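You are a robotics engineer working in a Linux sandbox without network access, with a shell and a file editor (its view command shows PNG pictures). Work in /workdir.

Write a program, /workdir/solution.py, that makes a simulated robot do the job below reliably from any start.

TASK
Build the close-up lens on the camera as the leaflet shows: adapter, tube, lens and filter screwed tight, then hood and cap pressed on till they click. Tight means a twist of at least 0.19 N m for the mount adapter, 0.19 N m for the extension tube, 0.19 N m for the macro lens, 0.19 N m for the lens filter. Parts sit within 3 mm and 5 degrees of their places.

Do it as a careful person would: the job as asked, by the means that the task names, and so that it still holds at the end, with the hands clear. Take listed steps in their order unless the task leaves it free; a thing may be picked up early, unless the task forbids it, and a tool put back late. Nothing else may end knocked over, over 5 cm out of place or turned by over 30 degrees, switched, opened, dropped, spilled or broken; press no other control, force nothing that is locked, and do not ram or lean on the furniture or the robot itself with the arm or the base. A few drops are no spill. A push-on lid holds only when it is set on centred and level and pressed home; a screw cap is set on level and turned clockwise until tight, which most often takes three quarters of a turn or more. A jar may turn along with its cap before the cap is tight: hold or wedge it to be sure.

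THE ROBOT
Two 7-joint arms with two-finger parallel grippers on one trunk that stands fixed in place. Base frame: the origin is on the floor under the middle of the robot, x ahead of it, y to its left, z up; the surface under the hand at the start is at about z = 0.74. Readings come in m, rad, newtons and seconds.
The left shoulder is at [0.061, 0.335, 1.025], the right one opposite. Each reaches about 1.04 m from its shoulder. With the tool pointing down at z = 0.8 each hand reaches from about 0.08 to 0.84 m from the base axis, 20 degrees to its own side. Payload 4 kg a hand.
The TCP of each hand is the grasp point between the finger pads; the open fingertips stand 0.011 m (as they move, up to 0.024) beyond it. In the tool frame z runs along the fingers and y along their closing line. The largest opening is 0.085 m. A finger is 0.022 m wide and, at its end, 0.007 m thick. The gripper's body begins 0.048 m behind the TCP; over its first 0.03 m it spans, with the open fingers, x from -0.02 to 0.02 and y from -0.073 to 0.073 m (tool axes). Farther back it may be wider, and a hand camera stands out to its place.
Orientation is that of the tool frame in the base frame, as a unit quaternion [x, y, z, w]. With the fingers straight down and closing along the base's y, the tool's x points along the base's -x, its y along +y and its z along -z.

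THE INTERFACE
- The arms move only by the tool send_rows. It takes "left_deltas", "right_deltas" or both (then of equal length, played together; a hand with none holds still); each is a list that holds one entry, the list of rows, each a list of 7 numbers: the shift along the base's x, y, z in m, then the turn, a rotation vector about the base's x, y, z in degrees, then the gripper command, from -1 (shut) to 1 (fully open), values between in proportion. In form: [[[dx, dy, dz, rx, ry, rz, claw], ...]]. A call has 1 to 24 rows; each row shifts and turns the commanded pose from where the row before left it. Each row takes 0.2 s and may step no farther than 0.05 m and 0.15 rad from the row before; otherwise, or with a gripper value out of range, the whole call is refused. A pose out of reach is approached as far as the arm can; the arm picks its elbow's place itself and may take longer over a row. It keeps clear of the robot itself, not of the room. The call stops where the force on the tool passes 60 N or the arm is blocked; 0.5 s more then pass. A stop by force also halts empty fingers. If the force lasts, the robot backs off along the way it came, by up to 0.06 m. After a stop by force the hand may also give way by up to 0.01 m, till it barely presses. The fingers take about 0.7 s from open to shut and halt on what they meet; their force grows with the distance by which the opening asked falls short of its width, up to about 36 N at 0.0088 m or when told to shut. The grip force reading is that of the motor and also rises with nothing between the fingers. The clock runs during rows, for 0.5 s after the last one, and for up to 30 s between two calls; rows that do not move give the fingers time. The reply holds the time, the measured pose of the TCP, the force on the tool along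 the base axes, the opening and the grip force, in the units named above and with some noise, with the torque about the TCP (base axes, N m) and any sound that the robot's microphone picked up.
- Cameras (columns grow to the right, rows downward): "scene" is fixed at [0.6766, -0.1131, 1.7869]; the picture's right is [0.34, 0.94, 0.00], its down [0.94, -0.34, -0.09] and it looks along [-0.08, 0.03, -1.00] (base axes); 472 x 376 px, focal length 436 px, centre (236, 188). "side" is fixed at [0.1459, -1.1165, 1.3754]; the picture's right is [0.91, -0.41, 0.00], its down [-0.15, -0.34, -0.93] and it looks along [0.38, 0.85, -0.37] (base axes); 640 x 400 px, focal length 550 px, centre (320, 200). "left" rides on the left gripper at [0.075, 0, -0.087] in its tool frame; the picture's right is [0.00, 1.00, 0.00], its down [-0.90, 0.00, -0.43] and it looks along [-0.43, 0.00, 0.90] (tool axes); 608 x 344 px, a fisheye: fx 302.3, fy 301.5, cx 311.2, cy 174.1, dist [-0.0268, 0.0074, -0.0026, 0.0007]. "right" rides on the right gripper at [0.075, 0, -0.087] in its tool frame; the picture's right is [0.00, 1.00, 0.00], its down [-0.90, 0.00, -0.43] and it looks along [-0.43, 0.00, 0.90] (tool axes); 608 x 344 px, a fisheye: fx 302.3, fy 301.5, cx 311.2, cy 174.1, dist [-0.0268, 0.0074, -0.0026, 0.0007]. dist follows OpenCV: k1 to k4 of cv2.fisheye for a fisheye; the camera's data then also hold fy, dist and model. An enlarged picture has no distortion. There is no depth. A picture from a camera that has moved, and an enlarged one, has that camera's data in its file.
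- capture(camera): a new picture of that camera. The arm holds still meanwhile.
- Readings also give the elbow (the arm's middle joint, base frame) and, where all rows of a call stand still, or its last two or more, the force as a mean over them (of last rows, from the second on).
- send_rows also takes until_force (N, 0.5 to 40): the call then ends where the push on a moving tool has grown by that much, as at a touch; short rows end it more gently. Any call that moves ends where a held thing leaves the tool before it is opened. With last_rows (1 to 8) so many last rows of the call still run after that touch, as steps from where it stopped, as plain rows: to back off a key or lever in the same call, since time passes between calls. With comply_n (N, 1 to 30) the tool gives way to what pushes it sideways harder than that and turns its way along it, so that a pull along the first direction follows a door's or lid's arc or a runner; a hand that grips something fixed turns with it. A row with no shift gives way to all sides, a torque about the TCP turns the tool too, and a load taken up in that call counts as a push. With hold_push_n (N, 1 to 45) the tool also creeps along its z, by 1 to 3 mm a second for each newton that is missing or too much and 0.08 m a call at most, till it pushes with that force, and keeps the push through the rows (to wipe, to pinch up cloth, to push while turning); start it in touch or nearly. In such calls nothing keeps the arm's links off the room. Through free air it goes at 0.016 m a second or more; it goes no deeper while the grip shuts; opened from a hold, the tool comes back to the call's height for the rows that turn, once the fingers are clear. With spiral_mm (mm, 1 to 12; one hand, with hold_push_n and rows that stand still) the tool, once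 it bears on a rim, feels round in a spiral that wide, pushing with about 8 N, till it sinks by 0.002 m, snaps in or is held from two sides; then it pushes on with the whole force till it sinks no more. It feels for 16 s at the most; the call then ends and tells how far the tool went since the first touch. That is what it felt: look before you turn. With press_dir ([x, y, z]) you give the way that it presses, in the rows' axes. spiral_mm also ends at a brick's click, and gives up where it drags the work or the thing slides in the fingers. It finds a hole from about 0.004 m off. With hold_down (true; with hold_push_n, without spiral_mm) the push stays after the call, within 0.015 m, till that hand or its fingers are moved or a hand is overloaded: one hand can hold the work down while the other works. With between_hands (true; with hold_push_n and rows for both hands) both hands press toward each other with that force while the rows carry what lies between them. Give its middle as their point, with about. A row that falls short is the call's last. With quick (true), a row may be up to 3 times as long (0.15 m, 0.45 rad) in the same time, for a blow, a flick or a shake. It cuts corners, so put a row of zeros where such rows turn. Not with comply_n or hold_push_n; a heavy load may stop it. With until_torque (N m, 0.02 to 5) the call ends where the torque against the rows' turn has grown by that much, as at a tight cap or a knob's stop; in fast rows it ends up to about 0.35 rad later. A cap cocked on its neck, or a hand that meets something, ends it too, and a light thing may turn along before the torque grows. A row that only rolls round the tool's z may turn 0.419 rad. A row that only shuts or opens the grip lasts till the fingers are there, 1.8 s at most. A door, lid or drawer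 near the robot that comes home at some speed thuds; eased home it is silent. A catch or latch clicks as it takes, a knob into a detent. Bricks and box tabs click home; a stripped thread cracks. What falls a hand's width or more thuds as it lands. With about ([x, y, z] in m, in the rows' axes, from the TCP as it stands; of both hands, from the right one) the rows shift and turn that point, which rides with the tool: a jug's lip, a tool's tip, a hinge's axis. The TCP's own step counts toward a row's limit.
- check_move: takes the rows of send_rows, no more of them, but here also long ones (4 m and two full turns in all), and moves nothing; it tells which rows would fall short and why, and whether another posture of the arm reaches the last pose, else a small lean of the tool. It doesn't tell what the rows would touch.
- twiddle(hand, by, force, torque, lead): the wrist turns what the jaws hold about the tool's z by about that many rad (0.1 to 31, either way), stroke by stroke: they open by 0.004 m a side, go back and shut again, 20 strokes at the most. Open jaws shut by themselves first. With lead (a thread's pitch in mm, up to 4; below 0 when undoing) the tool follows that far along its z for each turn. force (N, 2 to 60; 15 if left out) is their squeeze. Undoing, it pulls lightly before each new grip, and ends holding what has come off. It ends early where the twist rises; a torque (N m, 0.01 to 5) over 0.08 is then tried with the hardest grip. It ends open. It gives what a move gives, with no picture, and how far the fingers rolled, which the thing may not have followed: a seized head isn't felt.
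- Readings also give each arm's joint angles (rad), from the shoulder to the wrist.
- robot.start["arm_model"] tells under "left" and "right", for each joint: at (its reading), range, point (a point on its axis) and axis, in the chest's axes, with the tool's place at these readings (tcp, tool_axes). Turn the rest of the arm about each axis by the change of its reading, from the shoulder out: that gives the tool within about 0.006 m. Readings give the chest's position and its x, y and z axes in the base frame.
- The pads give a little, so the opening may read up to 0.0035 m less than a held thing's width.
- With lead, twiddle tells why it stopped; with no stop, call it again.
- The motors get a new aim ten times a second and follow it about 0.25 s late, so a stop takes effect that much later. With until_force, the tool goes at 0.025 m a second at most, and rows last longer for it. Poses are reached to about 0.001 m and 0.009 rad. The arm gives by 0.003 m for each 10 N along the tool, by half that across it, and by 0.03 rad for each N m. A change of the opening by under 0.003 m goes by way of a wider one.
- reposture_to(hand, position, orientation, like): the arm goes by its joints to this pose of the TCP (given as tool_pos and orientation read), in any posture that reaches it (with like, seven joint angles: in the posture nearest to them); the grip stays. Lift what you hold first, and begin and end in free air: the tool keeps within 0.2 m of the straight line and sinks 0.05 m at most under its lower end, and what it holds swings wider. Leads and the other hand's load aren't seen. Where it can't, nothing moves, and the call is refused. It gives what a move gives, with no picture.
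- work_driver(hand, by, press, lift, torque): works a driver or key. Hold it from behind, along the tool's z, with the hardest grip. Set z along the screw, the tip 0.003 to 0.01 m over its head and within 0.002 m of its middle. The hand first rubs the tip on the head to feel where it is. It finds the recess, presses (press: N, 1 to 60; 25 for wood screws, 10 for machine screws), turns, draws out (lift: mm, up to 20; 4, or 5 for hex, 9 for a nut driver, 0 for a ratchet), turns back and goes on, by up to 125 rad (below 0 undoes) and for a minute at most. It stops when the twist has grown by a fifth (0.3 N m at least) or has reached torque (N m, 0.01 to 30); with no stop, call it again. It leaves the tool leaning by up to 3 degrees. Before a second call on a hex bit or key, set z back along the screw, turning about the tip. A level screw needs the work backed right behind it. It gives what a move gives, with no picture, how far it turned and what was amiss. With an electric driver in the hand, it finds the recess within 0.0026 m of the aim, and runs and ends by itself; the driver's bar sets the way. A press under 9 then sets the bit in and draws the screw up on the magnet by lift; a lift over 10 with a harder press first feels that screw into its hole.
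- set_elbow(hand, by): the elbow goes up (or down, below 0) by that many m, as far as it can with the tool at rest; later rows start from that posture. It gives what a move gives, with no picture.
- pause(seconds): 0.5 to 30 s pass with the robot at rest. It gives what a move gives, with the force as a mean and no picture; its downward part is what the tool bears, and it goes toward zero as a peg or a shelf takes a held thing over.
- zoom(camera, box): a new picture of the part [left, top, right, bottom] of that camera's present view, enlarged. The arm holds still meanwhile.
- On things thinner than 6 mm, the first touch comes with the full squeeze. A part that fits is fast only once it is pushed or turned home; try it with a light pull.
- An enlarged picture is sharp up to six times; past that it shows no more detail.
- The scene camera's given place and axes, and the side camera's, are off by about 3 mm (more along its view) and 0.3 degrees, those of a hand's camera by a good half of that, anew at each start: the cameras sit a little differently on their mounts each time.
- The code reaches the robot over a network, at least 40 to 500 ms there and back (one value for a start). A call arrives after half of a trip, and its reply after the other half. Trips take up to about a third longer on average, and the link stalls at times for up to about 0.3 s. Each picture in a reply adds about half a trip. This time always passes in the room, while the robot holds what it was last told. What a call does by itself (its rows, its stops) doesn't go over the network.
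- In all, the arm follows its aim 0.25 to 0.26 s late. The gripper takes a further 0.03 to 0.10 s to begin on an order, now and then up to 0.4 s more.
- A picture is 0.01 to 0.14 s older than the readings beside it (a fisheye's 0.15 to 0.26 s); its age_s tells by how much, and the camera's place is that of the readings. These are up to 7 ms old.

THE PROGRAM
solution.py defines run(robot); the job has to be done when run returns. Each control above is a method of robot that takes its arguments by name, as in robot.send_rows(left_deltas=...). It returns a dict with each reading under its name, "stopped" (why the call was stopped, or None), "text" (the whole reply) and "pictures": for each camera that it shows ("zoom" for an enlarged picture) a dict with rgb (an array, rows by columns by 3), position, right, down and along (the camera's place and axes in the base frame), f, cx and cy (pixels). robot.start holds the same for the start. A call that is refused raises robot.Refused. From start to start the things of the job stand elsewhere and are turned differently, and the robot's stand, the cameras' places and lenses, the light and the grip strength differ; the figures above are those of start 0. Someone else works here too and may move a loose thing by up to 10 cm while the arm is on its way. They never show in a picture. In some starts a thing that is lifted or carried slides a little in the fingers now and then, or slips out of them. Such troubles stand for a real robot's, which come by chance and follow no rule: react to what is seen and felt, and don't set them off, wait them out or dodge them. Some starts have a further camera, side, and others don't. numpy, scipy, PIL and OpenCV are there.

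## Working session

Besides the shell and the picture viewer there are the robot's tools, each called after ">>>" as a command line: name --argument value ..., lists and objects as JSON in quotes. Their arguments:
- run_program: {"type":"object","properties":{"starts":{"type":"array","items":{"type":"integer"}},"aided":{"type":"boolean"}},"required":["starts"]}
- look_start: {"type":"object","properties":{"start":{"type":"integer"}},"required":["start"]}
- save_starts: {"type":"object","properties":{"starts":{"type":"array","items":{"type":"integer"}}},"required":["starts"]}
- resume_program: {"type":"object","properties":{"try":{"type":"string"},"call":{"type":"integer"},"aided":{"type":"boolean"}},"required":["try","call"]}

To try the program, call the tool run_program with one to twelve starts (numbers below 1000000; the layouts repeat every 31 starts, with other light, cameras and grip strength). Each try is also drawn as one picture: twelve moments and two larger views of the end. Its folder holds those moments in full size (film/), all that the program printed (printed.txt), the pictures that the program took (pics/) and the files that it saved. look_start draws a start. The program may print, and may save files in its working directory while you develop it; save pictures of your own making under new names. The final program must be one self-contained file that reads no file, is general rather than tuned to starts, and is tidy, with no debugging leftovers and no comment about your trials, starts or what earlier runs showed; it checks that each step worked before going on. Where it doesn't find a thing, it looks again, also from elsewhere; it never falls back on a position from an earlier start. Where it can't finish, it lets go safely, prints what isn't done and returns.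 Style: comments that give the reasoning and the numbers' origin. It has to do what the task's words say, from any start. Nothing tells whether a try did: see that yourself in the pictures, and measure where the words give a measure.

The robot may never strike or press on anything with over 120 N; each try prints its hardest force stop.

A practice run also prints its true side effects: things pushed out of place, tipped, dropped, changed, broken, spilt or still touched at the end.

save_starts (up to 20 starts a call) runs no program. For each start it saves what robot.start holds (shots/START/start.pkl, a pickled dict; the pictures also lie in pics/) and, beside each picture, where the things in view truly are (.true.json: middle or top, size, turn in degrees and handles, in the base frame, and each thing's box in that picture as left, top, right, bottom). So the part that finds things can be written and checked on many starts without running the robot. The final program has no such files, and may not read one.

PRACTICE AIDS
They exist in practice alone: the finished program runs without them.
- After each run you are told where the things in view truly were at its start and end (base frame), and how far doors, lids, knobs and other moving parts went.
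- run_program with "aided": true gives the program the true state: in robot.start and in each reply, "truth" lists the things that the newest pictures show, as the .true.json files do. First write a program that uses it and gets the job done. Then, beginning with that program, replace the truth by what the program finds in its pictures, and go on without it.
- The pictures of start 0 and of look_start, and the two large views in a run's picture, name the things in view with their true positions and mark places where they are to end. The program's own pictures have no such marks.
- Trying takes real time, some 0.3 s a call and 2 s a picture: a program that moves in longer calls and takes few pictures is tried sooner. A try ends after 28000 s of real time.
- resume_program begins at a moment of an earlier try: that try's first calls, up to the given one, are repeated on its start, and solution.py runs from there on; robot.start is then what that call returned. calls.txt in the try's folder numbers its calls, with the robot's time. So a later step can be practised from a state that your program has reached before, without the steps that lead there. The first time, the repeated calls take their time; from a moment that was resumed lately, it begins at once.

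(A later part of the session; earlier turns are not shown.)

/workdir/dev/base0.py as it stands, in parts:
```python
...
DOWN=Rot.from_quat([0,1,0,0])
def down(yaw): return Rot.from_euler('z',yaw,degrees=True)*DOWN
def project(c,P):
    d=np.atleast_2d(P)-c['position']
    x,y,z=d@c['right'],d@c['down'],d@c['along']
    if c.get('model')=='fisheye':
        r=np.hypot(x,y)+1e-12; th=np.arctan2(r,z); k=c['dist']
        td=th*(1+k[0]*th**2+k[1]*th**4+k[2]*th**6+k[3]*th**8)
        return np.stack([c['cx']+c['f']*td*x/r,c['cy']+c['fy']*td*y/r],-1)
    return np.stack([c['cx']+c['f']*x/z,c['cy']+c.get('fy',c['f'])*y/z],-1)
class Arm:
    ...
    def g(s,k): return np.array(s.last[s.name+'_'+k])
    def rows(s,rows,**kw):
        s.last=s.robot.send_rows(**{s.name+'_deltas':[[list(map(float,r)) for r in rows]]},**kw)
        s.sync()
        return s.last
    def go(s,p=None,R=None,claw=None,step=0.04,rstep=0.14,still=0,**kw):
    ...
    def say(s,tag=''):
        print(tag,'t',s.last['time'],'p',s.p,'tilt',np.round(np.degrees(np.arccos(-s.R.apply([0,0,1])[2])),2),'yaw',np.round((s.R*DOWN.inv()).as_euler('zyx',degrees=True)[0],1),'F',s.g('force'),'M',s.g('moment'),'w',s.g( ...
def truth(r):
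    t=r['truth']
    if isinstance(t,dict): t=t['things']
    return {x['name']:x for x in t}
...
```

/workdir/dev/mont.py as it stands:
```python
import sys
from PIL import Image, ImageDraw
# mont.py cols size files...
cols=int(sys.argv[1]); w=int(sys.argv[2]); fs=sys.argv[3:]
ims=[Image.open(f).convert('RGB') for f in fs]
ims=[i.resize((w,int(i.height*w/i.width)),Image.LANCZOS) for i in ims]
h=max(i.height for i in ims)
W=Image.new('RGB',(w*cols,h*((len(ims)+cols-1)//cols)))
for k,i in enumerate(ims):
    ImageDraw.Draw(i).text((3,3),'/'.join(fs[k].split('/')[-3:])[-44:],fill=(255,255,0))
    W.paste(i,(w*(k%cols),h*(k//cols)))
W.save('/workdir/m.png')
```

>>> run_program --starts '[0]' --aided true

```text
start 0: the program ran to its end; ended at 53 s after 31 calls; force stops 0; side effects: macro adapter is still touched; picture: runs/005_start0/film.png
truly, at the start (base frame, m): mount adapter middle [0.541, -0.14, 0.76], turned 50.0 degrees; extension tube middle [0.654, 0.175, 0.767], turned 81.0 degrees; macro lens middle [0.669, -0.253, 0.782], turned -80.0 degrees; lens filter middle [0.573, 0.04, 0.757], turned 89.0 degrees; lens hood middle [0.758, -0.077, 0.766], turned 85.0 degrees; hood cap middle [0.75, -0.16, 0.758], turned 86.0 degrees; studio camera middle [0.659, -0.058, 0.775], turned -90.0 degrees; lens parts board middle [0.65, -0.07, 0.761], turned -90.0 degrees
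truly, at the end (base frame, m): mount adapter middle [0.5, -0.049, 0.937], turned -39.0 degrees; extension tube middle [0.654, 0.175, 0.767], turned 81.0 degrees; macro lens middle [0.669, -0.253, 0.782], turned -80.0 degrees; lens filter middle [0.573, 0.04, 0.757], turned 89.0 degrees; lens hood middle [0.758, -0.077, 0.766], turned 85.0 degrees; hood cap middle [0.75, -0.16, 0.758], turned 86.0 degrees; studio camera middle [0.659, -0.058, 0.775], turned -90.0 degrees; lens parts board middle [0.65, -0.07, 0.761], turned -90.0 degrees; close-up lens leaflet middle [0.914, -0.191, 0.873], turned -91.0 degrees
in t 25.5 p [ 0.5405 -0.1408  0.8294] tilt 0.26 yaw -0.1 F [-1.1  0.1 -0.2] M [0.   0.02 0.04] w 0.0851 gf 0.0 j7 2.084 stop None
again t 26.4 p [ 0.541  -0.1395  0.8296] tilt 0.26 yaw -0.1 F [ 0.5 -0.8 -0.3] M [-0.01  0.01 -0.02] w 0.0851 gf 0.1 j7 2.084 stop None
again t 27.4 p [ 0.5406 -0.1405  0.8296] tilt 0.36 yaw -0.1 F [ 0.  -0.8 -0.4] M [ 0.04 -0.03  0.03] w 0.0851 gf 0.0 j7 2.077 stop None
down t 29.3 p [ 0.5403 -0.1386  0.7737] tilt 0.23 yaw 0.3 F [-1.1 -0.4  0.1] M [-0.03  0.01  0.01] w 0.0851 gf 0.2 j7 2.042 stop None
down t 30.3 p [ 0.5419 -0.1405  0.773 ] tilt 0.11 yaw -0.3 F [-0.1  1.  -0.4] M [ 0.   -0.02  0.01] w 0.0851 gf 0.1 j7 2.039 stop None
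shut t 32.1 p [ 0.5418 -0.1405  0.7733] tilt 0.26 yaw -0.3 F [-0.7 -0.5  0.3] M [0.02 0.02 0.  ] w 0.0557 gf 35.8 j7 2.028 stop None
{'name': 'mount adapter', 'centre': [0.541, -0.141, 0.761], 'size': [0.056, 0.056, 0.019], 'yaw': 50.0, 'tilt': 1, 'foot_top_z': [0.751, 0.771]}
up t 34.2 p [ 0.541  -0.1387  0.8722] tilt 0.16 yaw 0.2 F [-0.3 -0.2 -1. ] M [ 0.01 -0.02  0.02] w 0.0557 gf 35.4 j7 2.126 stop None
show t 37.8 p [ 0.4998 -0.0512  0.9517] tilt 0.23 yaw -90.0 F [-0.3  0.  -0.2] M [ 0.02  0.02 -0.01] w 0.0557 gf 35.2 j7 0.641 stop None
show t 38.8 p [ 0.5002 -0.0503  0.9492] tilt 0.23 yaw -89.8 F [0.3 0.3 0. ] M [-0.02  0.   -0.03] w 0.0557 gf 35.2 j7 0.641 stop None
l t 50.0 p [0.4999 0.189  1.0203] tilt 64.46 yaw -90.1 F [-0.5  0.2  0.5] M [-0.02  0.02 -0.01] w 0.0851 gf 0.0 j7 -0.756 stop None
time: 50.0
left_tool_pos: [0.4999, 0.189, 1.0203]
left_orientation: [0.598, 0.598, -0.376, 0.378]
left_force: [-0.5, 0.2, 0.5]
left_moment: [-0.02, 0.02, -0.01]
left_grip_width: 0.0851
left_gripper_force: 0.0
left_joint angles: [-0.316, 0.595, -0.012, 1.751, -1.042, 1.459, -0.756]
left_elbow: [0.2811, 0.4076, 1.3712]
right_tool_pos: [0.5004, -0.0494, 0.9496]
right_orientation: [0.706, 0.708, -0.001, 0.0]
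right_force: [-0.1, -0.2, -0.7]
right_moment: [-0.01, 0.0, 0.02]
right_grip_width: 0.0557
right_gripper_force: 35.5
right_joint angles: [0.157, 0.703, -0.756, 1.351, 0.482, 1.276, 0.639]
right_elbow: [0.3274, -0.2952, 1.3499]
chest position: [-0.0001, 0.0001, 1.0247]
chest axes: [[1.0, 0.0, 0.0], [0.0, 1.0, 0.0], [0.0, 0.0, 1.0]]
l t 51.8 p [0.4979 0.0915 0.9708] tilt 64.53 yaw -90.2 F [-0.5 -0.5  0. ] M [ 0.04  0.01 -0.03] w 0.0851 gf 0.1 j7 -0.67 stop None
{'name': 'mount adapter', 'centre': [0.5, -0.049, 0.937], 'size': [0.056, 0.056, 0.019], 'yaw': -39.0, 'tilt': 1, 'foot_top_z': [0.927, 0.947]}
```

```bash
cd /workdir; d=$(ls -d runs/* | tail -1); cat $d/printed.txt | grep -v '^\(left\|right\|chest\)'; python3 dev/mont.py 3 500 $d/pics/*zoom.png
```

```text
view t 6.4 p [ 0.6465 -0.0704  0.8763] tilt 0.0 yaw 0.0 F [-0.8 -0.4 -0.2] M [ 0.01 -0.02 -0.03] w 0.0851 gf 0.2 j7 2.342 stop None
view t 10.8 p [ 0.647  -0.0698  0.8738] tilt 0.11 yaw -90.2 F [-0.3 -0.2  0.8] M [ 0.02 -0.02  0.04] w 0.0851 gf 0.1 j7 0.857 stop None
view t 15.1 p [ 0.6472 -0.0701  0.8749] tilt 0.36 yaw -179.7 F [ 0.   0.3 -0.8] M [ 0.02 -0.02 -0.06] w 0.0851 gf 0.1 j7 -0.579 stop None
go t 22.1 p [ 0.5412 -0.1398  0.8308] tilt 0.34 yaw 0.0 F [-0.3 -0.5 -0.3] M [-0.03 -0.01  0.02] w 0.0851 gf 0.0 j7 2.079 stop None
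zero t 23.3 p [ 0.5412 -0.1394  0.8308] tilt 0.36 yaw -0.1 F [-0.5  0.   0.3] M [0.01 0.03 0.  ] w 0.0851 gf 0.0 j7 2.077 stop None
zero t 24.5 p [ 0.5412 -0.1394  0.8308] tilt 0.36 yaw -0.1 F [ 0.2 -0.2 -0.3] M [ 0.04 -0.01  0.01] w 0.0851 gf 0.1 j7 2.077 stop None
again t 25.5 p [ 0.5405 -0.1408  0.8294] tilt 0.26 yaw -0.1 F [-1.1  0.1 -0.2] M [0.   0.02 0.04] w 0.0851 gf 0.0 j7 2.084 stop None
again t 26.4 p [ 0.541  -0.1395  0.8296] tilt 0.26 yaw -0.1 F [ 0.5 -0.8 -0.3] M [-0.01  0.01 -0.02] w 0.0851 gf 0.1 j7 2.084 stop None
again t 27.4 p [ 0.5406 -0.1405  0.8296] tilt 0.36 yaw -0.1 F [ 0.  -0.8 -0.4] M [ 0.04 -0.03  0.03] w 0.0851 gf 0.0 j7 2.077 stop None
down t 29.3 p [ 0.5403 -0.1386  0.7737] tilt 0.23 yaw 0.3 F [-1.1 -0.4  0.1] M [-0.03  0.01  0.01] w 0.0851 gf 0.2 j7 2.042 stop None
down t 30.3 p [ 0.5419 -0.1405  0.773 ] tilt 0.11 yaw -0.3 F [-0.1  1.  -0.4] M [ 0.   -0.02  0.01] w 0.0851 gf 0.1 j7 2.039 stop None
shut t 32.1 p [ 0.5418 -0.1405  0.7733] tilt 0.26 yaw -0.3 F [-0.7 -0.5  0.3] M [0.02 0.02 0.  ] w 0.0557 gf 35.8 j7 2.028 stop None
{'name': 'mount adapter', 'centre': [0.541, -0.141, 0.761], 'size': [0.056, 0.056, 0.019], 'yaw': 50.0, 'tilt': 1, 'foot_top_z': [0.751, 0.771]}
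up t 34.2 p [ 0.541  -0.1387  0.8722] tilt 0.16 yaw 0.2 F [-0.3 -0.2 -1. ] M [ 0.01 -0.02  0.02] w 0.0557 gf 35.4 j7 2.126 stop None
show t 37.8 p [ 0.4998 -0.0512  0.9517] tilt 0.23 yaw -90.0 F [-0.3  0.  -0.2] M [ 0.02  0.02 -0.01] w 0.0557 gf 35.2 j7 0.641 stop None
show t 38.8 p [ 0.5002 -0.0503  0.9492] tilt 0.23 yaw -89.8 F [0.3 0.3 0. ] M [-0.02  0.   -0.03] w 0.0557 gf 35.2 j7 0.641 stop None
l t 50.0 p [0.4999 0.189  1.0203] tilt 64.46 yaw -90.1 F [-0.5  0.2  0.5] M [-0.02  0.02 -0.01] w 0.0851 gf 0.0 j7 -0.756 stop None
time: 50.0
l t 51.8 p [0.4979 0.0915 0.9708] tilt 64.53 yaw -90.2 F [-0.5 -0.5  0. ] M [ 0.04  0.01 -0.03] w 0.0851 gf 0.1 j7 -0.67 stop None
{'name': 'mount adapter', 'centre': [0.5, -0.049, 0.937], 'size': [0.056, 0.056, 0.019], 'yaw': -39.0, 'tilt': 1, 'foot_top_z': [0.927, 0.947]}
```

View /workdir/m.png

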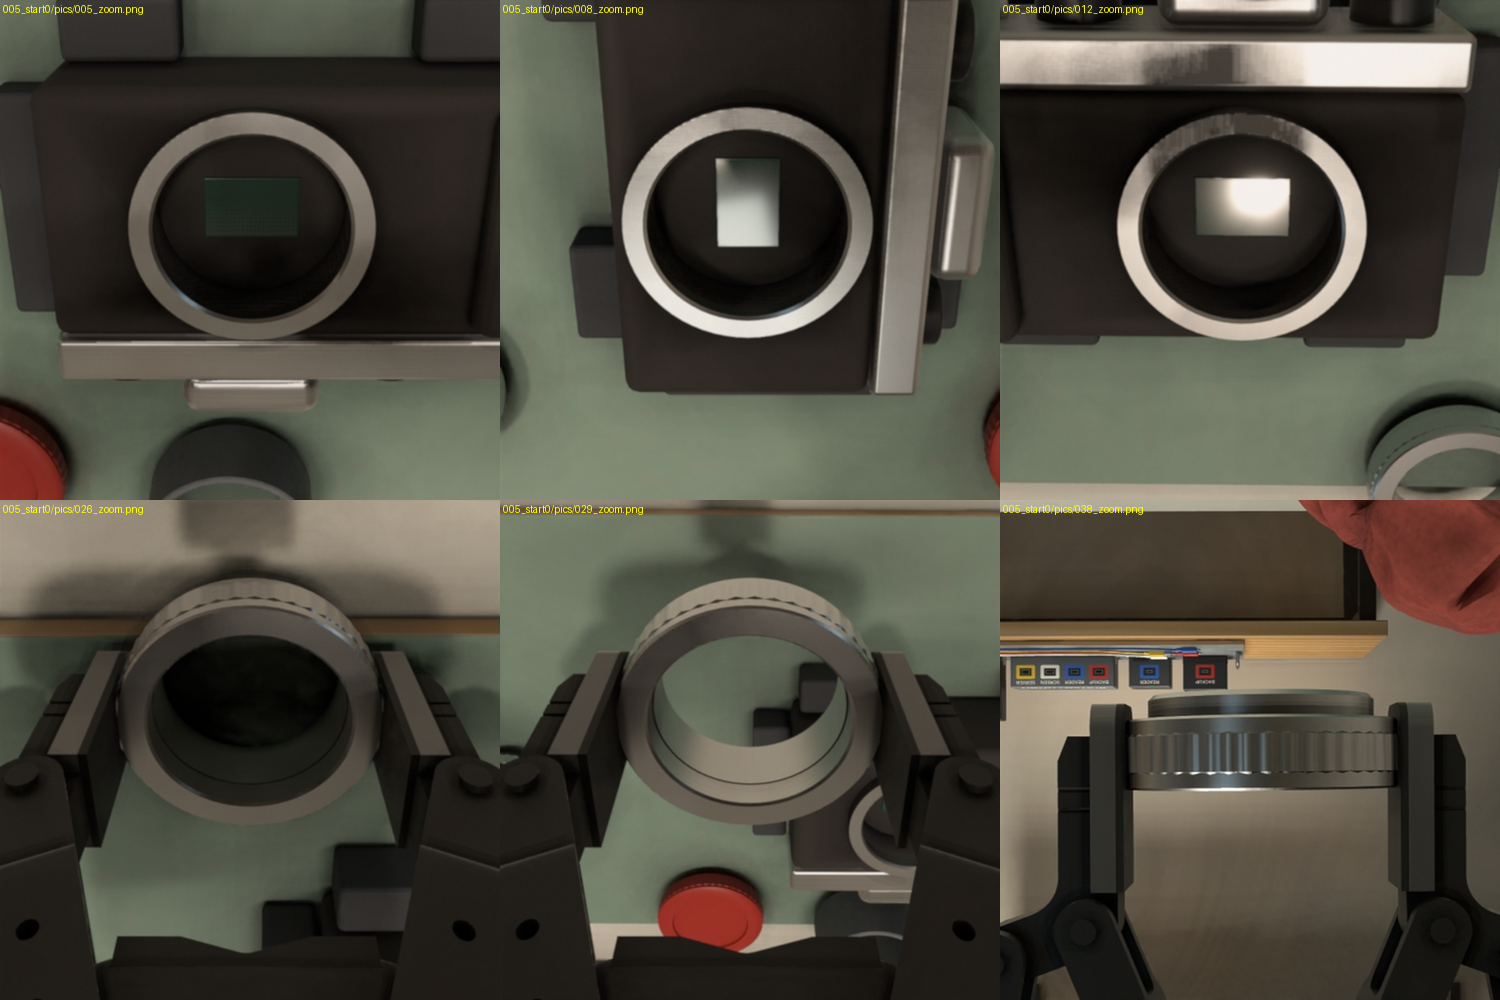

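```bash
cd /workdir; cat > dev/util.py <<'E'
import json,numpy as np,cv2,glob,os
from PIL import Image
exec(open('/workdir/dev/base0.py').read())
def load(f):
    f=f.replace('.png','').replace('.json','')
    c=json.load(open(f+'.json'))
    for k in('position','right','down','along','dist'):
        if k in c: c[k]=np.array(c[k])
    c['rgb']=np.array(Image.open(f+'.png').convert('RGB')); return c
def bp(c,u,v,z):
    d=c['along']+c['right']*(u-c['cx'])/c['f']+c['down']*(v-c['cy'])/c['f']
    p=c['position']; return p+d*(z-p[2])/d[2]
E
python3 - <<'E'
exec(open('/workdir/dev/util.py').read())
from scipy.ndimage import map_coordinates
from scipy.optimize import least_squares
for f in('005','008','012'):
    c=load(f'runs/005_start0/pics/{f}_zoom'); g=cv2.GaussianBlur(c['rgb'].astype(np.float32).mean(2),(0,0),1)
    p=np.array([0.644,-0.069,0.80,0.027])
    if f=='012': p[0]=0.65
    for w in (20,8,4):
        a=np.linspace(0,2*np.pi,90,endpoint=False); e=np.stack([np.cos(a),np.sin(a),0*a],1)
        uv=project(c,p[:3]+p[3]*e); n=project(c,p[:3]+(p[3]+1e-4)*e)-uv; n/=np.linalg.norm(n,axis=1)[:,None]
        t=np.arange(-w,w+.1,.25); S=uv[:,None]+n[:,None]*t[None,:,None]
        I=map_coordinates(g,[S[...,1],S[...,0]],order=1); D=-np.gradient(I,axis=1); k=D.argmax(1); q=S[np.arange(90),k]
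        r=least_squares(lambda x:((project(c,np.array([x[0],x[1],0.8])+x[2]*e)-q)*n).sum(1),[p[0],p[1],p[3]],loss='cauchy',x_scale=1e-3); p[[0,1,3]]=r.x
    print(f,p,np.median(abs(r.fun)),c['position'],c['cx'],c['cy'],c['f'])
E
```

```text
005 [ 0.6431 -0.0696  0.8     0.0273] 0.13525314519971737 [ 0.5724 -0.0698  0.9627] 304.4 318.0 975.5
008 [ 0.6464 -0.0651  0.8     0.0274] 0.1791269359098361 [0.6482 0.0062 0.9604] 308.2 307.6 977.6
012 [ 0.6508 -0.0686  0.8     0.0273] 0.20456106062940138 [ 0.7234 -0.0694  0.9609] 297.3 307.7 977.6
```

```bash
cd /workdir; cat >> dev/base0.py <<'E'
def extra(r): return [l for l in r['text'].split('\n') if not l.startswith(('left_','right_','chest','time'))]
def tr(r,n):
    t=truth(r).get(n); return t and (t['centre'],t['yaw'],t['tilt'],t['foot_top_z'])
E
cat dev/base0.py > solution.py; cat >> solution.py <<'E'
def run(robot):
    L=Arm(robot,'left'); R=Arm(robot,'right'); R.claw=-1
    L.go([0.45,0.35,1.05])
    R.go(R.p,DOWN)
    m=np.array([0.647,-0.069,0.80+0.035])
    R.go(m+[0,0,0.03],DOWN); R.go(m,DOWN,step=0.01); R.say('over')
    r=robot.capture(camera='right');print(tr(r,'mount adapter'))
    r=R.rows([[0,0,-0.002,0,0,0,-1]]*12,until_force=4); R.say('touch'); print(extra(r),tr(r,'mount adapter'))
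    for i in range(10):
        r=R.rows([[0,0,0,0,0,-6,-1]]*5,hold_push_n=5,until_torque=0.25); R.say('turn')
        print(extra(r),tr(r,'mount adapter'),tr(r,'studio camera'))
        if r['stopped']: break
    r=robot.capture(camera='right');print(tr(r,'mount adapter'))
    R.rows([[0,0,0,0,0,0,0.6]]); R.claw=0.6; R.say('open')
    r=robot.capture(camera='right');print(tr(r,'mount adapter'))
E
```

```text
(no output)
```

>>> resume_program --try "runs/005_start0" --call 31 --aided true

```text
start 0: the program ran to its end; ended at 76 s after 14 calls; force stops 0; side effects: none; picture: runs/006_start0/film.png
truly, at the start (base frame, m): mount adapter middle [0.541, -0.14, 0.76], turned 50.0 degrees; extension tube middle [0.654, 0.175, 0.767], turned 81.0 degrees; macro lens middle [0.669, -0.253, 0.782], turned -80.0 degrees; lens filter middle [0.573, 0.04, 0.757], turned 89.0 degrees; lens hood middle [0.758, -0.077, 0.766], turned 85.0 degrees; hood cap middle [0.75, -0.16, 0.758], turned 86.0 degrees; studio camera middle [0.659, -0.058, 0.775], turned -90.0 degrees; lens parts board middle [0.65, -0.07, 0.761], turned -90.0 degrees
truly, at the end (base frame, m): mount adapter middle [0.647, -0.068, 0.803], turned -96.0 degrees; extension tube middle [0.654, 0.176, 0.767], turned 81.0 degrees; macro lens middle [0.669, -0.252, 0.782], turned -80.0 degrees; lens filter middle [0.573, 0.041, 0.757], turned 89.0 degrees; lens hood middle [0.758, -0.076, 0.766], turned 85.0 degrees; hood cap middle [0.75, -0.159, 0.758], turned 86.0 degrees; studio camera middle [0.66, -0.056, 0.775], turned -90.0 degrees; lens parts board middle [0.65, -0.069, 0.761], turned -90.0 degrees; close-up lens leaflet middle [0.914, -0.191, 0.873], turned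 -91.0 degrees; yellow t-shirt middle [0.635, 0.51, 0.774]
0.0 F [ 0.1 -0.8  0.3] M [0.25 0.04 0.03] w 0.0558 gf 35.6 j7 2.286 stop stopped in row 12 (right hand): the force on the tool changed by as much as was asked; the commanded pose now lies on the row's line, as far along as the tool got
["right joints allow a turn about the tool's z of: [6.109, -0.873]", "stopped in row 12 (right hand): the force on the tool changed by as much as was asked; the commanded pose now lies on the row's line, as far along as the tool got"] ([0.647, -0.069, 0.804], 51.0, 0, [0.794, 0.813])
turn t 65.7 p [ 0.6478 -0.069   0.8159] tilt 0.16 yaw -29.8 F [-3.4 -2.4  4.7] M [0.01 0.05 0.  ] w 0.0558 gf 34.8 j7 1.801 stop None
["right joints allow a turn about the tool's z of: [5.585, -1.396]"] ([0.647, -0.069, 0.803], 22.0, 0, [0.794, 0.813]) ([0.66, -0.057, 0.775], -90.0, 0, [0.751, 0.8])
turn t 67.4 p [ 0.6472 -0.0692  0.816 ] tilt 0.11 yaw -59.9 F [-2.6 -2.2  3. ] M [0.02 0.   0.07] w 0.0558 gf 35.3 j7 1.314 stop None
["right joints allow a turn about the tool's z of: [5.061, -1.92]"] ([0.647, -0.069, 0.803], -8.0, 0, [0.794, 0.813]) ([0.66, -0.057, 0.775], -90.0, 0, [0.751, 0.8])
turn t 69.6 p [ 0.6469 -0.0691  0.8159] tilt 0.16 yaw -89.5 F [-3.9 -3.3  6.4] M [-0.02 -0.05  0.16] w 0.0558 gf 34.7 j7 0.843 stop None
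["right joints allow a turn about the tool's z of: [4.538, -2.443]"] ([0.647, -0.068, 0.803], -38.0, 0, [0.794, 0.813]) ([0.66, -0.056, 0.775], -90.0, 0, [0.751, 0.8])
turn t 72.1 p [ 0.6464 -0.069   0.8159] tilt 0.51 yaw -119.7 F [-4.5 -3.1  5.4] M [ 0.01 -0.02  0.01] w 0.0558 gf 35.0 j7 0.363 stop None
["right joints allow a turn about the tool's z of: [4.014, -2.967]"] ([0.647, -0.068, 0.803], -68.0, 0, [0.794, 0.813]) ([0.66, -0.056, 0.775], -90.0, 0, [0.751, 0.8])
turn t 74.4 p [ 0.6462 -0.0688  0.8159] tilt 0.47 yaw -148.6 F [ 0.2 -0.5 -0.3] M [ 0.02 -0.03 -0.08] w 0.0558 gf 35.0 j7 -0.086 stop stopped in row 5 (right hand): the torque grew by the amount asked; the commanded pose is now the measured one
["right joints allow a turn about the tool's z of: [3.491, -3.316]", 'stopped in row 5 (right hand): the torque grew by the amount asked; the commanded pose is now the measured one'] ([0.647, -0.069, 0.803], -96.0, 0, [0.794, 0.813]) ([0.66, -0.057, 0.775], -90.0, 0, [0.751, 0.8])
([0.647, -0.069, 0.803], -96.0, 0, [0.794, 0.813])
open t 76.0 p [ 0.6464 -0.0687  0.8161] tilt 0.47 yaw -148.5 F [-0.8 -0.1  0.8] M [-0.01  0.02  0.02] w 0.0684 gf 0.1 j7 -0.086 stop None
([0.647, -0.068, 0.803], -96.0, 0, [0.794, 0.813])
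```

```bash
cd /workdir; d=$(ls -d runs/* | tail -1); cat $d/printed.txt | cut -c1-400; cat $d/calls.txt | tail -20
```

```text
over t 60.4 p [ 0.648  -0.0685  0.8351] tilt 0.51 yaw 0.1 F [-0.4 -0.4 -0.1] M [0.01 0.01 0.01] w 0.0558 gf 35.2 j7 2.295 stop None
([0.648, -0.069, 0.823], 51.0, 1, [0.813, 0.833])
touch t 63.9 p [ 0.6478 -0.0687  0.8161] tilt 0.49 yaw 0.0 F [ 0.1 -0.8  0.3] M [0.25 0.04 0.03] w 0.0558 gf 35.6 j7 2.286 stop stopped in row 12 (right hand): the force on the tool changed by as much as was asked; the commanded pose now lies on the row's line, as far along as the tool got
["right joints allow a turn about the tool's z of: [6.109, -0.873]", "stopped in row 12 (right hand): the force on the tool changed by as much as was asked; the commanded pose now lies on the row's line, as far along as the tool got"] ([0.647, -0.069, 0.804], 51.0, 0, [0.794, 0.813])
turn t 65.7 p [ 0.6478 -0.069   0.8159] tilt 0.16 yaw -29.8 F [-3.4 -2.4  4.7] M [0.01 0.05 0.  ] w 0.0558 gf 34.8 j7 1.801 stop None
["right joints allow a turn about the tool's z of: [5.585, -1.396]"] ([0.647, -0.069, 0.803], 22.0, 0, [0.794, 0.813]) ([0.66, -0.057, 0.775], -90.0, 0, [0.751, 0.8])
turn t 67.4 p [ 0.6472 -0.0692  0.816 ] tilt 0.11 yaw -59.9 F [-2.6 -2.2  3. ] M [0.02 0.   0.07] w 0.0558 gf 35.3 j7 1.314 stop None
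["right joints allow a turn about the tool's z of: [5.061, -1.92]"] ([0.647, -0.069, 0.803], -8.0, 0, [0.794, 0.813]) ([0.66, -0.057, 0.775], -90.0, 0, [0.751, 0.8])
turn t 69.6 p [ 0.6469 -0.0691  0.8159] tilt 0.16 yaw -89.5 F [-3.9 -3.3  6.4] M [-0.02 -0.05  0.16] w 0.0558 gf 34.7 j7 0.843 stop None
["right joints allow a turn about the tool's z of: [4.538, -2.443]"] ([0.647, -0.068, 0.803], -38.0, 0, [0.794, 0.813]) ([0.66, -0.056, 0.775], -90.0, 0, [0.751, 0.8])
turn t 72.1 p [ 0.6464 -0.069   0.8159] tilt 0.51 yaw -119.7 F [-4.5 -3.1  5.4] M [ 0.01 -0.02  0.01] w 0.0558 gf 35.0 j7 0.363 stop None
["right joints allow a turn about the tool's z of: [4.014, -2.967]"] ([0.647, -0.068, 0.803], -68.0, 0, [0.794, 0.813]) ([0.66, -0.056, 0.775], -90.0, 0, [0.751, 0.8])
turn t 74.4 p [ 0.6462 -0.0688  0.8159] tilt 0.47 yaw -148.6 F [ 0.2 -0.5 -0.3] M [ 0.02 -0.03 -0.08] w 0.0558 gf 35.0 j7 -0.086 stop stopped in row 5 (right hand): the torque grew by the amount asked; the commanded pose is now the measured one
["right joints allow a turn about the tool's z of: [3.491, -3.316]", 'stopped in row 5 (right hand): the torque grew by the amount asked; the commanded pose is now the measured one'] ([0.647, -0.069, 0.803], -96.0, 0, [0.794, 0.813]) ([0.66, -0.057, 0.775], -90.0, 0, [0.751, 0.8])
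([0.647, -0.069, 0.803], -96.0, 0, [0.794, 0.813])
open t 76.0 p [ 0.6464 -0.0687  0.8161] tilt 0.47 yaw -148.5 F [-0.8 -0.1  0.8] M [-0.01  0.02  0.02] w 0.0684 gf 0.1 j7 -0.086 stop None
([0.647, -0.068, 0.803], -96.0, 0, [0.794, 0.813])
26 38.3 s send_rows
27 39.9 s send_rows
28 49.2 s reposture_to
29 50.9 s send_rows
30 51.1 s capture
31 51.5 s zoom
32 53.8 s send_rows
33 56.9 s send_rows
34 58.8 s send_rows
35 60.4 s send_rows
36 60.7 s capture
37 63.9 s send_rows
38 65.7 s send_rows
39 67.4 s send_rows
40 69.6 s send_rows
41 72.1 s send_rows
42 74.4 s send_rows
43 74.7 s capture
44 76.0 s send_rows
45 76.2 s capture
```

```bash
cd /workdir; cat dev/base0.py > solution.py; cat >> solution.py <<'E'
def run(robot):
    R=Arm(robot,'right'); R.claw=-1
    for i in range(22):
        r=R.rows([[0,0,0,0,0,-2,-1]]+[[0,0,0,0,0,0,-1]]*3); R.say('turn')
        print('    ',extra(r)[1:],tr(r,'mount adapter')[1],tr(r,'studio camera')[1])
        if abs(R.g('moment')[2])>1.3: break
E
```

```text
(no output)
```

>>> resume_program --try "runs/006_start0" --call 42 --aided true

```text
start 0: the program ran to its end; ended at 108 s after 22 calls; force stops 0; side effects: studio camera is still touched; macro adapter is still touched; picture: runs/007_start0/film.png
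truly, at the start (base frame, m): mount adapter middle [0.541, -0.14, 0.76], turned 50.0 degrees; extension tube middle [0.654, 0.175, 0.767], turned 81.0 degrees; macro lens middle [0.669, -0.253, 0.782], turned -80.0 degrees; lens filter middle [0.573, 0.04, 0.757], turned 89.0 degrees; lens hood middle [0.758, -0.077, 0.766], turned 85.0 degrees; hood cap middle [0.75, -0.16, 0.758], turned 86.0 degrees; studio camera middle [0.659, -0.058, 0.775], turned -90.0 degrees; lens parts board middle [0.65, -0.07, 0.761], turned -90.0 degrees
truly, at the end (base frame, m): mount adapter middle [0.647, -0.068, 0.803], turned -140.0 degrees; extension tube middle [0.654, 0.176, 0.767], turned 81.0 degrees; macro lens middle [0.669, -0.252, 0.782], turned -80.0 degrees; lens filter middle [0.573, 0.041, 0.757], turned 89.0 degrees; lens hood middle [0.758, -0.076, 0.766], turned 85.0 degrees; hood cap middle [0.75, -0.159, 0.758], turned 86.0 degrees; studio camera middle [0.66, -0.056, 0.775], turned -90.0 degrees; lens parts board middle [0.65, -0.069, 0.761], turned -90.0 degrees; close-up lens leaflet middle [0.914, -0.191, 0.873], turned -91.0 degrees; yellow t-shirt middle [0.635, 0.51, 0.774]
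0.6466 -0.0685  0.8159] tilt 0.47 yaw -163.9 F [-3.  -3.   3.5] M [0.06 0.03 0.02] w 0.0553 gf 34.9 j7 -0.333 stop None
     [] -111.0 -90.0
turn t 85.6 p [ 0.6466 -0.0685  0.8159] tilt 0.47 yaw -165.7 F [-3.6 -2.1  3.5] M [0.03 0.01 0.03] w 0.0553 gf 35.1 j7 -0.36 stop None
     [] -113.0 -90.0
turn t 87.2 p [ 0.6466 -0.0685  0.8159] tilt 0.36 yaw -168.0 F [-4.2 -1.5  4.4] M [ 0.02  0.   -0.02] w 0.0553 gf 34.6 j7 -0.398 stop None
     [] -115.0 -90.0
turn t 88.7 p [ 0.6466 -0.0685  0.8159] tilt 0.36 yaw -169.7 F [-2.4 -0.5  2.9] M [0.05 0.01 0.13] w 0.0553 gf 34.5 j7 -0.422 stop None
     [] -117.0 -90.0
turn t 90.3 p [ 0.6466 -0.0685  0.8158] tilt 0.46 yaw -171.5 F [-2.7 -1.4  4. ] M [ 0.02 -0.02  0.14] w 0.0553 gf 35.0 j7 -0.45 stop None
     [] -119.0 -90.0
turn t 91.8 p [ 0.6466 -0.0684  0.8158] tilt 0.46 yaw -173.3 F [-4.1 -1.3  3.8] M [0.01 0.   0.21] w 0.0553 gf 35.1 j7 -0.478 stop None
     [] -120.0 -90.0
turn t 93.4 p [ 0.6467 -0.0685  0.8159] tilt 0.57 yaw -175.9 F [-4. -2.  5.] M [0.08 0.03 0.18] w 0.0553 gf 34.4 j7 -0.517 stop None
     [] -123.0 -90.0
turn t 95.0 p [ 0.6466 -0.0684  0.8159] tilt 0.46 yaw -177.7 F [-4.  -2.7  4.4] M [0.12 0.1  0.16] w 0.0553 gf 34.9 j7 -0.546 stop None
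     [] -124.0 -90.0
turn t 96.5 p [ 0.6467 -0.0684  0.8159] tilt 0.34 yaw -179.7 F [-3.9  0.   3.6] M [0.01 0.03 0.09] w 0.0553 gf 34.5 j7 -0.578 stop None
     [] -126.0 -90.0
turn t 98.1 p [ 0.6467 -0.0684  0.816 ] tilt 0.46 yaw 178.4 F [-3.  -1.9  3.7] M [-0.01  0.01  0.05] w 0.0553 gf 34.5 j7 -0.607 stop None
     [] -128.0 -90.0
turn t 99.6 p [ 0.6468 -0.0684  0.816 ] tilt 0.57 yaw 176.2 F [-3.6 -3.3  4.9] M [0.06 0.06 0.01] w 0.0553 gf 34.7 j7 -0.641 stop None
     [] -130.0 -90.0
turn t 101.2 p [ 0.6467 -0.0684  0.8159] tilt 0.23 yaw 174.2 F [-3.6 -1.4  4. ] M [0.1  0.02 0.03] w 0.0553 gf 34.3 j7 -0.675 stop None
     [] -132.0 -90.0
turn t 102.8 p [ 0.6467 -0.0684  0.8159] tilt 0.23 yaw 172.0 F [-3.5 -0.1  4.1] M [ 0.   -0.02  0.03] w 0.0553 gf 34.6 j7 -0.709 stop None
     [] -134.0 -90.0
turn t 104.3 p [ 0.6467 -0.0684  0.8159] tilt 0.23 yaw 170.1 F [-3.1 -0.8  4.7] M [0.02 0.   0.06] w 0.0553 gf 34.7 j7 -0.737 stop None
     [] -136.0 -90.0
turn t 106.0 p [ 0.6468 -0.0683  0.8159] tilt 0.23 yaw 168.1 F [-4.7 -0.9  4.3] M [0.07 0.03 0.05] w 0.0553 gf 34.6 j7 -0.77 stop None
     [] -138.0 -90.0
turn t 107.7 p [ 0.6468 -0.0683  0.8159] tilt 0.34 yaw 166.0 F [-5.1 -2.   4.7] M [0.05 0.02 0.07] w 0.0553 gf 34.8 j7 -0.799 stop None
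     [] -140.0 -90.0
```

```bash
cd /workdir; d=$(ls -d runs/* | tail -1); cat $d/printed.txt | cut -c1-400 | head -30
```

```text
turn t 74.7 p [ 0.6465 -0.0687  0.8159] tilt 0.47 yaw -151.8 F [-3.8 -1.2  3.3] M [0.13 0.13 0.13] w 0.0553 gf 35.0 j7 -0.143 stop None
     [] -99.0 -90.0
turn t 76.2 p [ 0.6465 -0.0686  0.8159] tilt 0.47 yaw -153.6 F [-4.8 -2.9  4.2] M [0.06 0.02 0.2 ] w 0.0553 gf 35.4 j7 -0.171 stop None
     [] -101.0 -90.0
turn t 77.8 p [ 0.6465 -0.0686  0.8159] tilt 0.47 yaw -155.6 F [-3.7 -1.9  2.9] M [0.   0.01 0.19] w 0.0553 gf 34.8 j7 -0.204 stop None
     [] -103.0 -90.0
turn t 79.4 p [ 0.6465 -0.0686  0.8159] tilt 0.47 yaw -157.9 F [-3.5 -3.   2.4] M [0.04 0.03 0.11] w 0.0553 gf 34.8 j7 -0.237 stop None
     [] -105.0 -90.0
turn t 80.9 p [ 0.6466 -0.0686  0.8159] tilt 0.36 yaw -160.0 F [-3.1 -2.2  3.4] M [0.06 0.03 0.03] w 0.0553 gf 35.5 j7 -0.271 stop None
     [] -107.0 -90.0
turn t 82.5 p [ 0.6466 -0.0685  0.8159] tilt 0.47 yaw -161.9 F [-3.8 -2.2  3.2] M [ 0.03 -0.02  0.02] w 0.0553 gf 35.2 j7 -0.3 stop None
     [] -109.0 -90.0
turn t 84.0 p [ 0.6466 -0.0685  0.8159] tilt 0.47 yaw -163.9 F [-3.  -3.   3.5] M [0.06 0.03 0.02] w 0.0553 gf 34.9 j7 -0.333 stop None
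     [] -111.0 -90.0
turn t 85.6 p [ 0.6466 -0.0685  0.8159] tilt 0.47 yaw -165.7 F [-3.6 -2.1  3.5] M [0.03 0.01 0.03] w 0.0553 gf 35.1 j7 -0.36 stop None
     [] -113.0 -90.0
turn t 87.2 p [ 0.6466 -0.0685  0.8159] tilt 0.36 yaw -168.0 F [-4.2 -1.5  4.4] M [ 0.02  0.   -0.02] w 0.0553 gf 34.6 j7 -0.398 stop None
     [] -115.0 -90.0
turn t 88.7 p [ 0.6466 -0.0685  0.8159] tilt 0.36 yaw -169.7 F [-2.4 -0.5  2.9] M [0.05 0.01 0.13] w 0.0553 gf 34.5 j7 -0.422 stop None
     [] -117.0 -90.0
turn t 90.3 p [ 0.6466 -0.0685  0.8158] tilt 0.46 yaw -171.5 F [-2.7 -1.4  4. ] M [ 0.02 -0.02  0.14] w 0.0553 gf 35.0 j7 -0.45 stop None
     [] -119.0 -90.0
turn t 91.8 p [ 0.6466 -0.0684  0.8158] tilt 0.46 yaw -173.3 F [-4.1 -1.3  3.8] M [0.01 0.   0.21] w 0.0553 gf 35.1 j7 -0.478 stop None
     [] -120.0 -90.0
turn t 93.4 p [ 0.6467 -0.0685  0.8159] tilt 0.57 yaw -175.9 F [-4. -2.  5.] M [0.08 0.03 0.18] w 0.0553 gf 34.4 j7 -0.517 stop None
     [] -123.0 -90.0
turn t 95.0 p [ 0.6466 -0.0684  0.8159] tilt 0.46 yaw -177.7 F [-4.  -2.7  4.4] M [0.12 0.1  0.16] w 0.0553 gf 34.9 j7 -0.546 stop None
     [] -124.0 -90.0
turn t 96.5 p [ 0.6467 -0.0684  0.8159] tilt 0.34 yaw -179.7 F [-3.9  0.   3.6] M [0.01 0.03 0.09] w 0.0553 gf 34.5 j7 -0.578 stop None
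     [] -126.0 -90.0
```

```bash
cd /workdir; cat dev/base0.py > solution.py; cat >> solution.py <<'E'
def run(robot):
    R=Arm(robot,'right'); 
    R.rows([[0,0,0,0,0,0,0.6]]); R.claw=0.6
    R.go(R.p+[0,0,0.005],down(-75)); R.go([0.647,-0.0685,0.821],down(0)); R.say('back')
    R.rows([[0,0,0,0,0,0,-1]]); R.claw=-1; R.say('shut')
    for i in range(20):
        r=R.rows([[0,0,0,0,0,-5,-1]]*3+[[0,0,0,0,0,0,-1]]*2,hold_push_n=4,until_torque=0.25); R.say('turn')
        print('    ',extra(r)[1:],tr(r,'mount adapter'),tr(r,'studio camera')[1])
        if r['stopped']: break
    for i in range(14):
        r=R.rows([[0,0,0,0,0,-1.5,-1]]+[[0,0,0,0,0,0,-1]]*3); R.say('step')
        print('    ',extra(r)[1:],tr(r,'mount adapter')[1],tr(r,'studio camera')[1],tr(r,'lens parts board')[1])
        if abs(R.g('moment')[2])>1.3: break
E
```

```text
(no output)
```

>>> resume_program --try "runs/006_start0" --call 42 --aided true

```text
start 0: the program ran to its end; ended at 139 s after 38 calls; force stops 0; side effects: macro adapter is still touched; picture: runs/008_start0/film.png
truly, at the start (base frame, m): mount adapter middle [0.541, -0.14, 0.76], turned 50.0 degrees; extension tube middle [0.654, 0.175, 0.767], turned 81.0 degrees; macro lens middle [0.669, -0.253, 0.782], turned -80.0 degrees; lens filter middle [0.573, 0.04, 0.757], turned 89.0 degrees; lens hood middle [0.758, -0.077, 0.766], turned 85.0 degrees; hood cap middle [0.75, -0.16, 0.758], turned 86.0 degrees; studio camera middle [0.659, -0.058, 0.775], turned -90.0 degrees; lens parts board middle [0.65, -0.07, 0.761], turned -90.0 degrees
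truly, at the end (base frame, m): mount adapter middle [0.647, -0.068, 0.802], turned -59.0 degrees; extension tube middle [0.654, 0.176, 0.767], turned 81.0 degrees; macro lens middle [0.669, -0.252, 0.782], turned -80.0 degrees; lens filter middle [0.573, 0.041, 0.757], turned 89.0 degrees; lens hood middle [0.758, -0.076, 0.766], turned 85.0 degrees; hood cap middle [0.75, -0.159, 0.758], turned 86.0 degrees; studio camera middle [0.66, -0.056, 0.775], turned -90.0 degrees; lens parts board middle [0.65, -0.069, 0.761], turned -90.0 degrees; close-up lens leaflet middle [0.914, -0.191, 0.873], turned -91.0 degrees; yellow t-shirt middle [0.635, 0.51, 0.774]
8, 0.802], -23.0, 0, [0.793, 0.812]) -90.0
turn t 117.0 p [ 0.6467 -0.0685  0.8204] tilt 0.11 yaw 60.0 F [-0.7 -0.6  3.9] M [0.04 0.08 0.08] w 0.0557 gf 35.5 j7 -2.405 stop None
     [] ([0.647, -0.068, 0.802], -38.0, 0, [0.793, 0.812]) -90.0
step t 118.6 p [ 0.6468 -0.0685  0.8205] tilt 0.26 yaw 58.6 F [-0.9 -0.6  4.5] M [0.02 0.08 0.06] w 0.0557 gf 35.4 j7 -2.428 stop None
     [] -39.0 -90.0 -90.0
step t 120.2 p [ 0.6468 -0.0685  0.8205] tilt 0.26 yaw 57.0 F [-1.4 -1.3  5.6] M [-0.01  0.07  0.02] w 0.0557 gf 35.3 j7 -2.45 stop None
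     [] -41.0 -90.0 -90.0
step t 121.7 p [ 0.6468 -0.0684  0.8205] tilt 0.11 yaw 55.5 F [-2.1 -1.7  3.3] M [0.08 0.11 0.01] w 0.0557 gf 35.8 j7 -2.475 stop None
     [] -42.0 -90.0 -90.0
step t 123.3 p [ 0.6468 -0.0685  0.8204] tilt 0.11 yaw 54.1 F [-0.9 -2.1  4.4] M [0.1  0.17 0.01] w 0.0551 gf 35.4 j7 -2.498 stop None
     [] -44.0 -90.0 -90.0
step t 124.8 p [ 0.6467 -0.0685  0.8204] tilt 0.41 yaw 52.7 F [-0.9 -0.9  5. ] M [0.12 0.29 0.03] w 0.0551 gf 35.3 j7 -2.517 stop None
     [] -45.0 -90.0 -90.0
step t 126.4 p [ 0.6468 -0.0684  0.8204] tilt 0.11 yaw 50.8 F [-2.7 -1.2  4.6] M [0.1  0.07 0.06] w 0.0551 gf 35.4 j7 -2.548 stop None
     [] -47.0 -90.0 -90.0
step t 127.9 p [ 0.6468 -0.0685  0.8204] tilt 0.26 yaw 49.5 F [-1.5  0.2  3.2] M [0.03 0.   0.05] w 0.0551 gf 35.4 j7 -2.566 stop None
     [] -48.0 -90.0 -90.0
step t 129.5 p [ 0.6467 -0.0685  0.8204] tilt 0.26 yaw 48.2 F [-0.7 -0.2  2.5] M [0.02 0.04 0.03] w 0.0551 gf 35.5 j7 -2.59 stop None
     [] -50.0 -90.0 -90.0
step t 131.1 p [ 0.6467 -0.0685  0.8204] tilt 0.16 yaw 46.7 F [-0.3  0.2  3.3] M [-0.02  0.05  0.03] w 0.0551 gf 35.3 j7 -2.615 stop None
     [] -52.0 -90.0 -90.0
step t 132.6 p [ 0.6467 -0.0685  0.8204] tilt 0.26 yaw 45.2 F [-0.8 -1.3  5.9] M [0.01 0.06 0.05] w 0.0551 gf 35.2 j7 -2.634 stop None
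     [] -53.0 -90.0 -90.0
step t 134.2 p [ 0.6467 -0.0685  0.8205] tilt 0.26 yaw 43.5 F [-0.6 -0.6  2.8] M [0.14 0.14 0.06] w 0.0551 gf 35.0 j7 -2.658 stop None
     [] -55.0 -90.0 -90.0
step t 135.7 p [ 0.6467 -0.0685  0.8205] tilt 0.26 yaw 42.1 F [-0.8  0.3  3.7] M [0.02 0.09 0.03] w 0.0551 gf 34.7 j7 -2.683 stop None
     [] -56.0 -90.0 -90.0
step t 137.3 p [ 0.6467 -0.0685  0.8205] tilt 0.16 yaw 40.5 F [-1.8  0.1  3.8] M [0.24 0.2  0.  ] w 0.0551 gf 35.0 j7 -2.707 stop None
     [] -58.0 -90.0 -90.0
step t 138.8 p [ 0.6467 -0.0685  0.8204] tilt 0.32 yaw 39.0 F [-2.  -0.1  4.6] M [0.17 0.17 0.05] w 0.0551 gf 34.7 j7 -2.73 stop None
     [] -59.0 -90.0 -90.0
```

```bash
cd /workdir; d=$(ls -d runs/* | tail -1); cat $d/printed.txt | cut -c1-300 | sed 's/; the commanded.*//' | head -45
```

```text
back t 80.2 p [ 0.647  -0.0682  0.8215] tilt 0.11 yaw 0.1 F [-0.5  0.9  0.5] M [-0.01  0.03 -0.01] w 0.0684 gf 0.0 j7 2.306 stop None
shut t 81.9 p [ 0.6466 -0.0683  0.8212] tilt 0.23 yaw 0.0 F [ 0.3 -0.7 -0.1] M [-0.01  0.    0.  ] w 0.0557 gf 35.1 j7 2.304 stop None
turn t 83.7 p [ 0.6466 -0.0682  0.8211] tilt 0.23 yaw -14.9 F [-0.1 -0.1  2.7] M [0.02 0.03 0.01] w 0.0557 gf 35.7 j7 2.063 stop None
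     [] ([0.647, -0.069, 0.803], -112.0, 0, [0.794, 0.813]) -90.0
turn t 85.4 p [ 0.6466 -0.0682  0.8211] tilt 0.11 yaw -30.1 F [-1.  -0.1  4.9] M [0.04 0.05 0.06] w 0.0557 gf 35.5 j7 1.815 stop None
     [] ([0.647, -0.069, 0.803], -127.0, 0, [0.794, 0.813]) -90.0
turn t 87.2 p [ 0.6466 -0.0682  0.8211] tilt 0.11 yaw -45.2 F [0.  0.1 3.4] M [0.   0.01 0.03] w 0.0557 gf 35.8 j7 1.573 stop None
     [] ([0.647, -0.068, 0.803], -142.0, 0, [0.794, 0.813]) -90.0
turn t 88.9 p [ 0.6467 -0.0682  0.8211] tilt 0.0 yaw -59.7 F [-1.1  0.3  3.6] M [-0.02  0.06  0.04] w 0.0557 gf 35.6 j7 1.337 stop None
     [] ([0.647, -0.068, 0.803], -157.0, 0, [0.794, 0.813]) -90.0
turn t 90.7 p [ 0.6467 -0.0682  0.821 ] tilt 0.0 yaw -75.2 F [ 0.1 -1.4  2.9] M [0.02 0.04 0.02] w 0.0557 gf 35.8 j7 1.091 stop None
     [] ([0.647, -0.068, 0.803], -173.0, 0, [0.793, 0.812]) -90.0
turn t 92.4 p [ 0.6468 -0.0682  0.821 ] tilt 0.16 yaw -90.0 F [-2.   0.1  3.9] M [-0.01  0.08  0.  ] w 0.0557 gf 35.7 j7 0.857 stop None
     [] ([0.647, -0.068, 0.803], 173.0, 0, [0.793, 0.812]) -90.0
turn t 94.2 p [ 0.6469 -0.0682  0.821 ] tilt 0.16 yaw -105.0 F [-1.3 -0.8  2.9] M [0.01 0.02 0.06] w 0.0557 gf 35.9 j7 0.621 stop None
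     [] ([0.647, -0.068, 0.803], 158.0, 0, [0.793, 0.812]) -90.0
turn t 96.0 p [ 0.6469 -0.0682  0.821 ] tilt 0.23 yaw -120.1 F [-1.1 -0.9  3.4] M [-0.01  0.09  0.01] w 0.0557 gf 36.4 j7 0.384 stop None
     [] ([0.647, -0.068, 0.803], 142.0, 0, [0.793, 0.812]) -90.0
turn t 97.7 p [ 0.6468 -0.0684  0.8208] tilt 0.47 yaw -135.1 F [-1.4 -0.9  3.2] M [-0.01  0.06  0.03] w 0.0557 gf 36.0 j7 0.15 stop None
     [] ([0.647, -0.068, 0.803], 128.0, 0, [0.793, 0.812]) -90.0
turn t 99.5 p [ 0.6469 -0.0684  0.8208] tilt 0.41 yaw -150.2 F [-0.9 -0.1  2.2] M [0.2  0.07 0.03] w 0.0557 gf 36.0 j7 -0.086 stop None
     [] ([0.647, -0.068, 0.803], 112.0, 0, [0.793, 0.812]) -90.0
turn t 101.2 p [ 0.6469 -0.0685  0.8208] tilt 0.51 yaw -164.9 F [-1.  -0.9  3.9] M [0.26 0.04 0.05] w 0.0557 gf 35.9 j7 -0.312 stop None
     [] ([0.647, -0.068, 0.803], 98.0, 0, [0.793, 0.812]) -90.0
turn t 103.0 p [ 0.6469 -0.0685  0.8207] tilt 0.46 yaw -179.9 F [-1.4 -0.7  4. ] M [0.   0.04 0.01] w 0.0557 gf 34.9 j7 -0.548 stop None
     [] ([0.647, -0.068, 0.803], 82.0, 0, [0.793, 0.812]) -90.0
turn t 104.7 p [ 0.6469 -0.0685  0.8207] tilt 0.46 yaw 165.1 F [-1.8 -1.1  3.1] M [0.05 0.03 0.01] w 0.0557 gf 35.7 j7 -0.78 stop None
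     [] ([0.647, -0.068, 0.803], 67.0, 0, [0.793, 0.812]) -90.0
turn t 106.5 p [ 0.6468 -0.0685  0.8206] tilt 0.46 yaw 150.1 F [-2.1 -0.5  4. ] M [ 0.05 -0.01  0.02] w 0.0557 gf 35.1 j7 -1.014 stop None
     [] ([0.647, -0.068, 0.803], 52.0, 0, [0.793, 0.812]) -90.0
turn t 108.3 p [ 0.6468 -0.0685  0.8206] tilt 0.36 yaw 135.2 F [-1.6 -0.3  4.2] M [-0.01  0.07  0.05] w 0.0557 gf 35.8 j7 -1.246 stop None
     [] ([0.647, -0.068, 0.803], 37.0, 0, [0.793, 0.812]) -90.0
turn t 110.0 p [ 0.6468 -0.0685  0.8205] tilt 0.41 yaw 120.0 F [-2.  -0.8  4.5] M [-0.05  0.1   0.06] w 0.0557 gf 35.2 j7 -1.482 stop None
     [] ([0.647, -0.068, 0.803], 22.0, 0, [0.793, 0.812]) -90.0
turn t 111.8 p [ 0.6468 -0.0685  0.8205] tilt 0.32 yaw 105.0 F [-1.   0.3  4.8] M [-0.03  0.13  0.06] w 0.0557 gf 35.4 j7 -1.712 stop None
     [] ([0.647, -0.068, 0.802], 7.0, 0, [0.793, 0.812]) -90.0
turn t 113.5 p [ 0.6468 -0.0685  0.8205] tilt 0.26 yaw 90.0 F [-0.9 -0.3  4.6] M [0.   0.08 0.07] w 0.0557 gf 35.2 j7 -1.943 stop None
     [] ([0.647, -0.068, 0.802], -8.0, 0, [0.793, 0.812]) -90.0
turn t 115.3 p [ 0.6468 -0.0685  0.8205] tilt 0.26 yaw 75.0 F [-1.6 -0.1  4.1] M [-0.01  0.08  0.04] w 0.0557 gf 35.4 j7 -2.175 stop None
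     [] ([0.647, -0.068, 0.802], -23.0, 0, [0.793, 0.812]) -90.0
turn t 117.0 p [ 0.6467 -0.0685  0.8204] tilt 0.11 yaw 60.0 F [-0.7 -0.6  3.9] M [0.04 0.08 0.08] w 0.0557 gf 35.5 j7 -2.405 stop None
     [] ([0.647, -0.068, 0.802], -38.0, 0, [0.793, 0.812]) -90.0
step t 118.6 p [ 0.6468 -0.0685  0.8205] tilt 0.26 yaw 58.6 F [-0.9 -0.6  4.5] M [0.02 0.08 0.06] w 0.0557 gf 35.4 j7 -2.428 stop None
     [] -39.0 -90.0 -90.0
step t 120.2 p [ 0.6468 -0.0685  0.8205] tilt 0.26 yaw 57.0 F [-1.4 -1.3  5.6] M [-0.01  0.07  0.02] w 0.0557 gf 35.3 j7 -2.45 stop None
```

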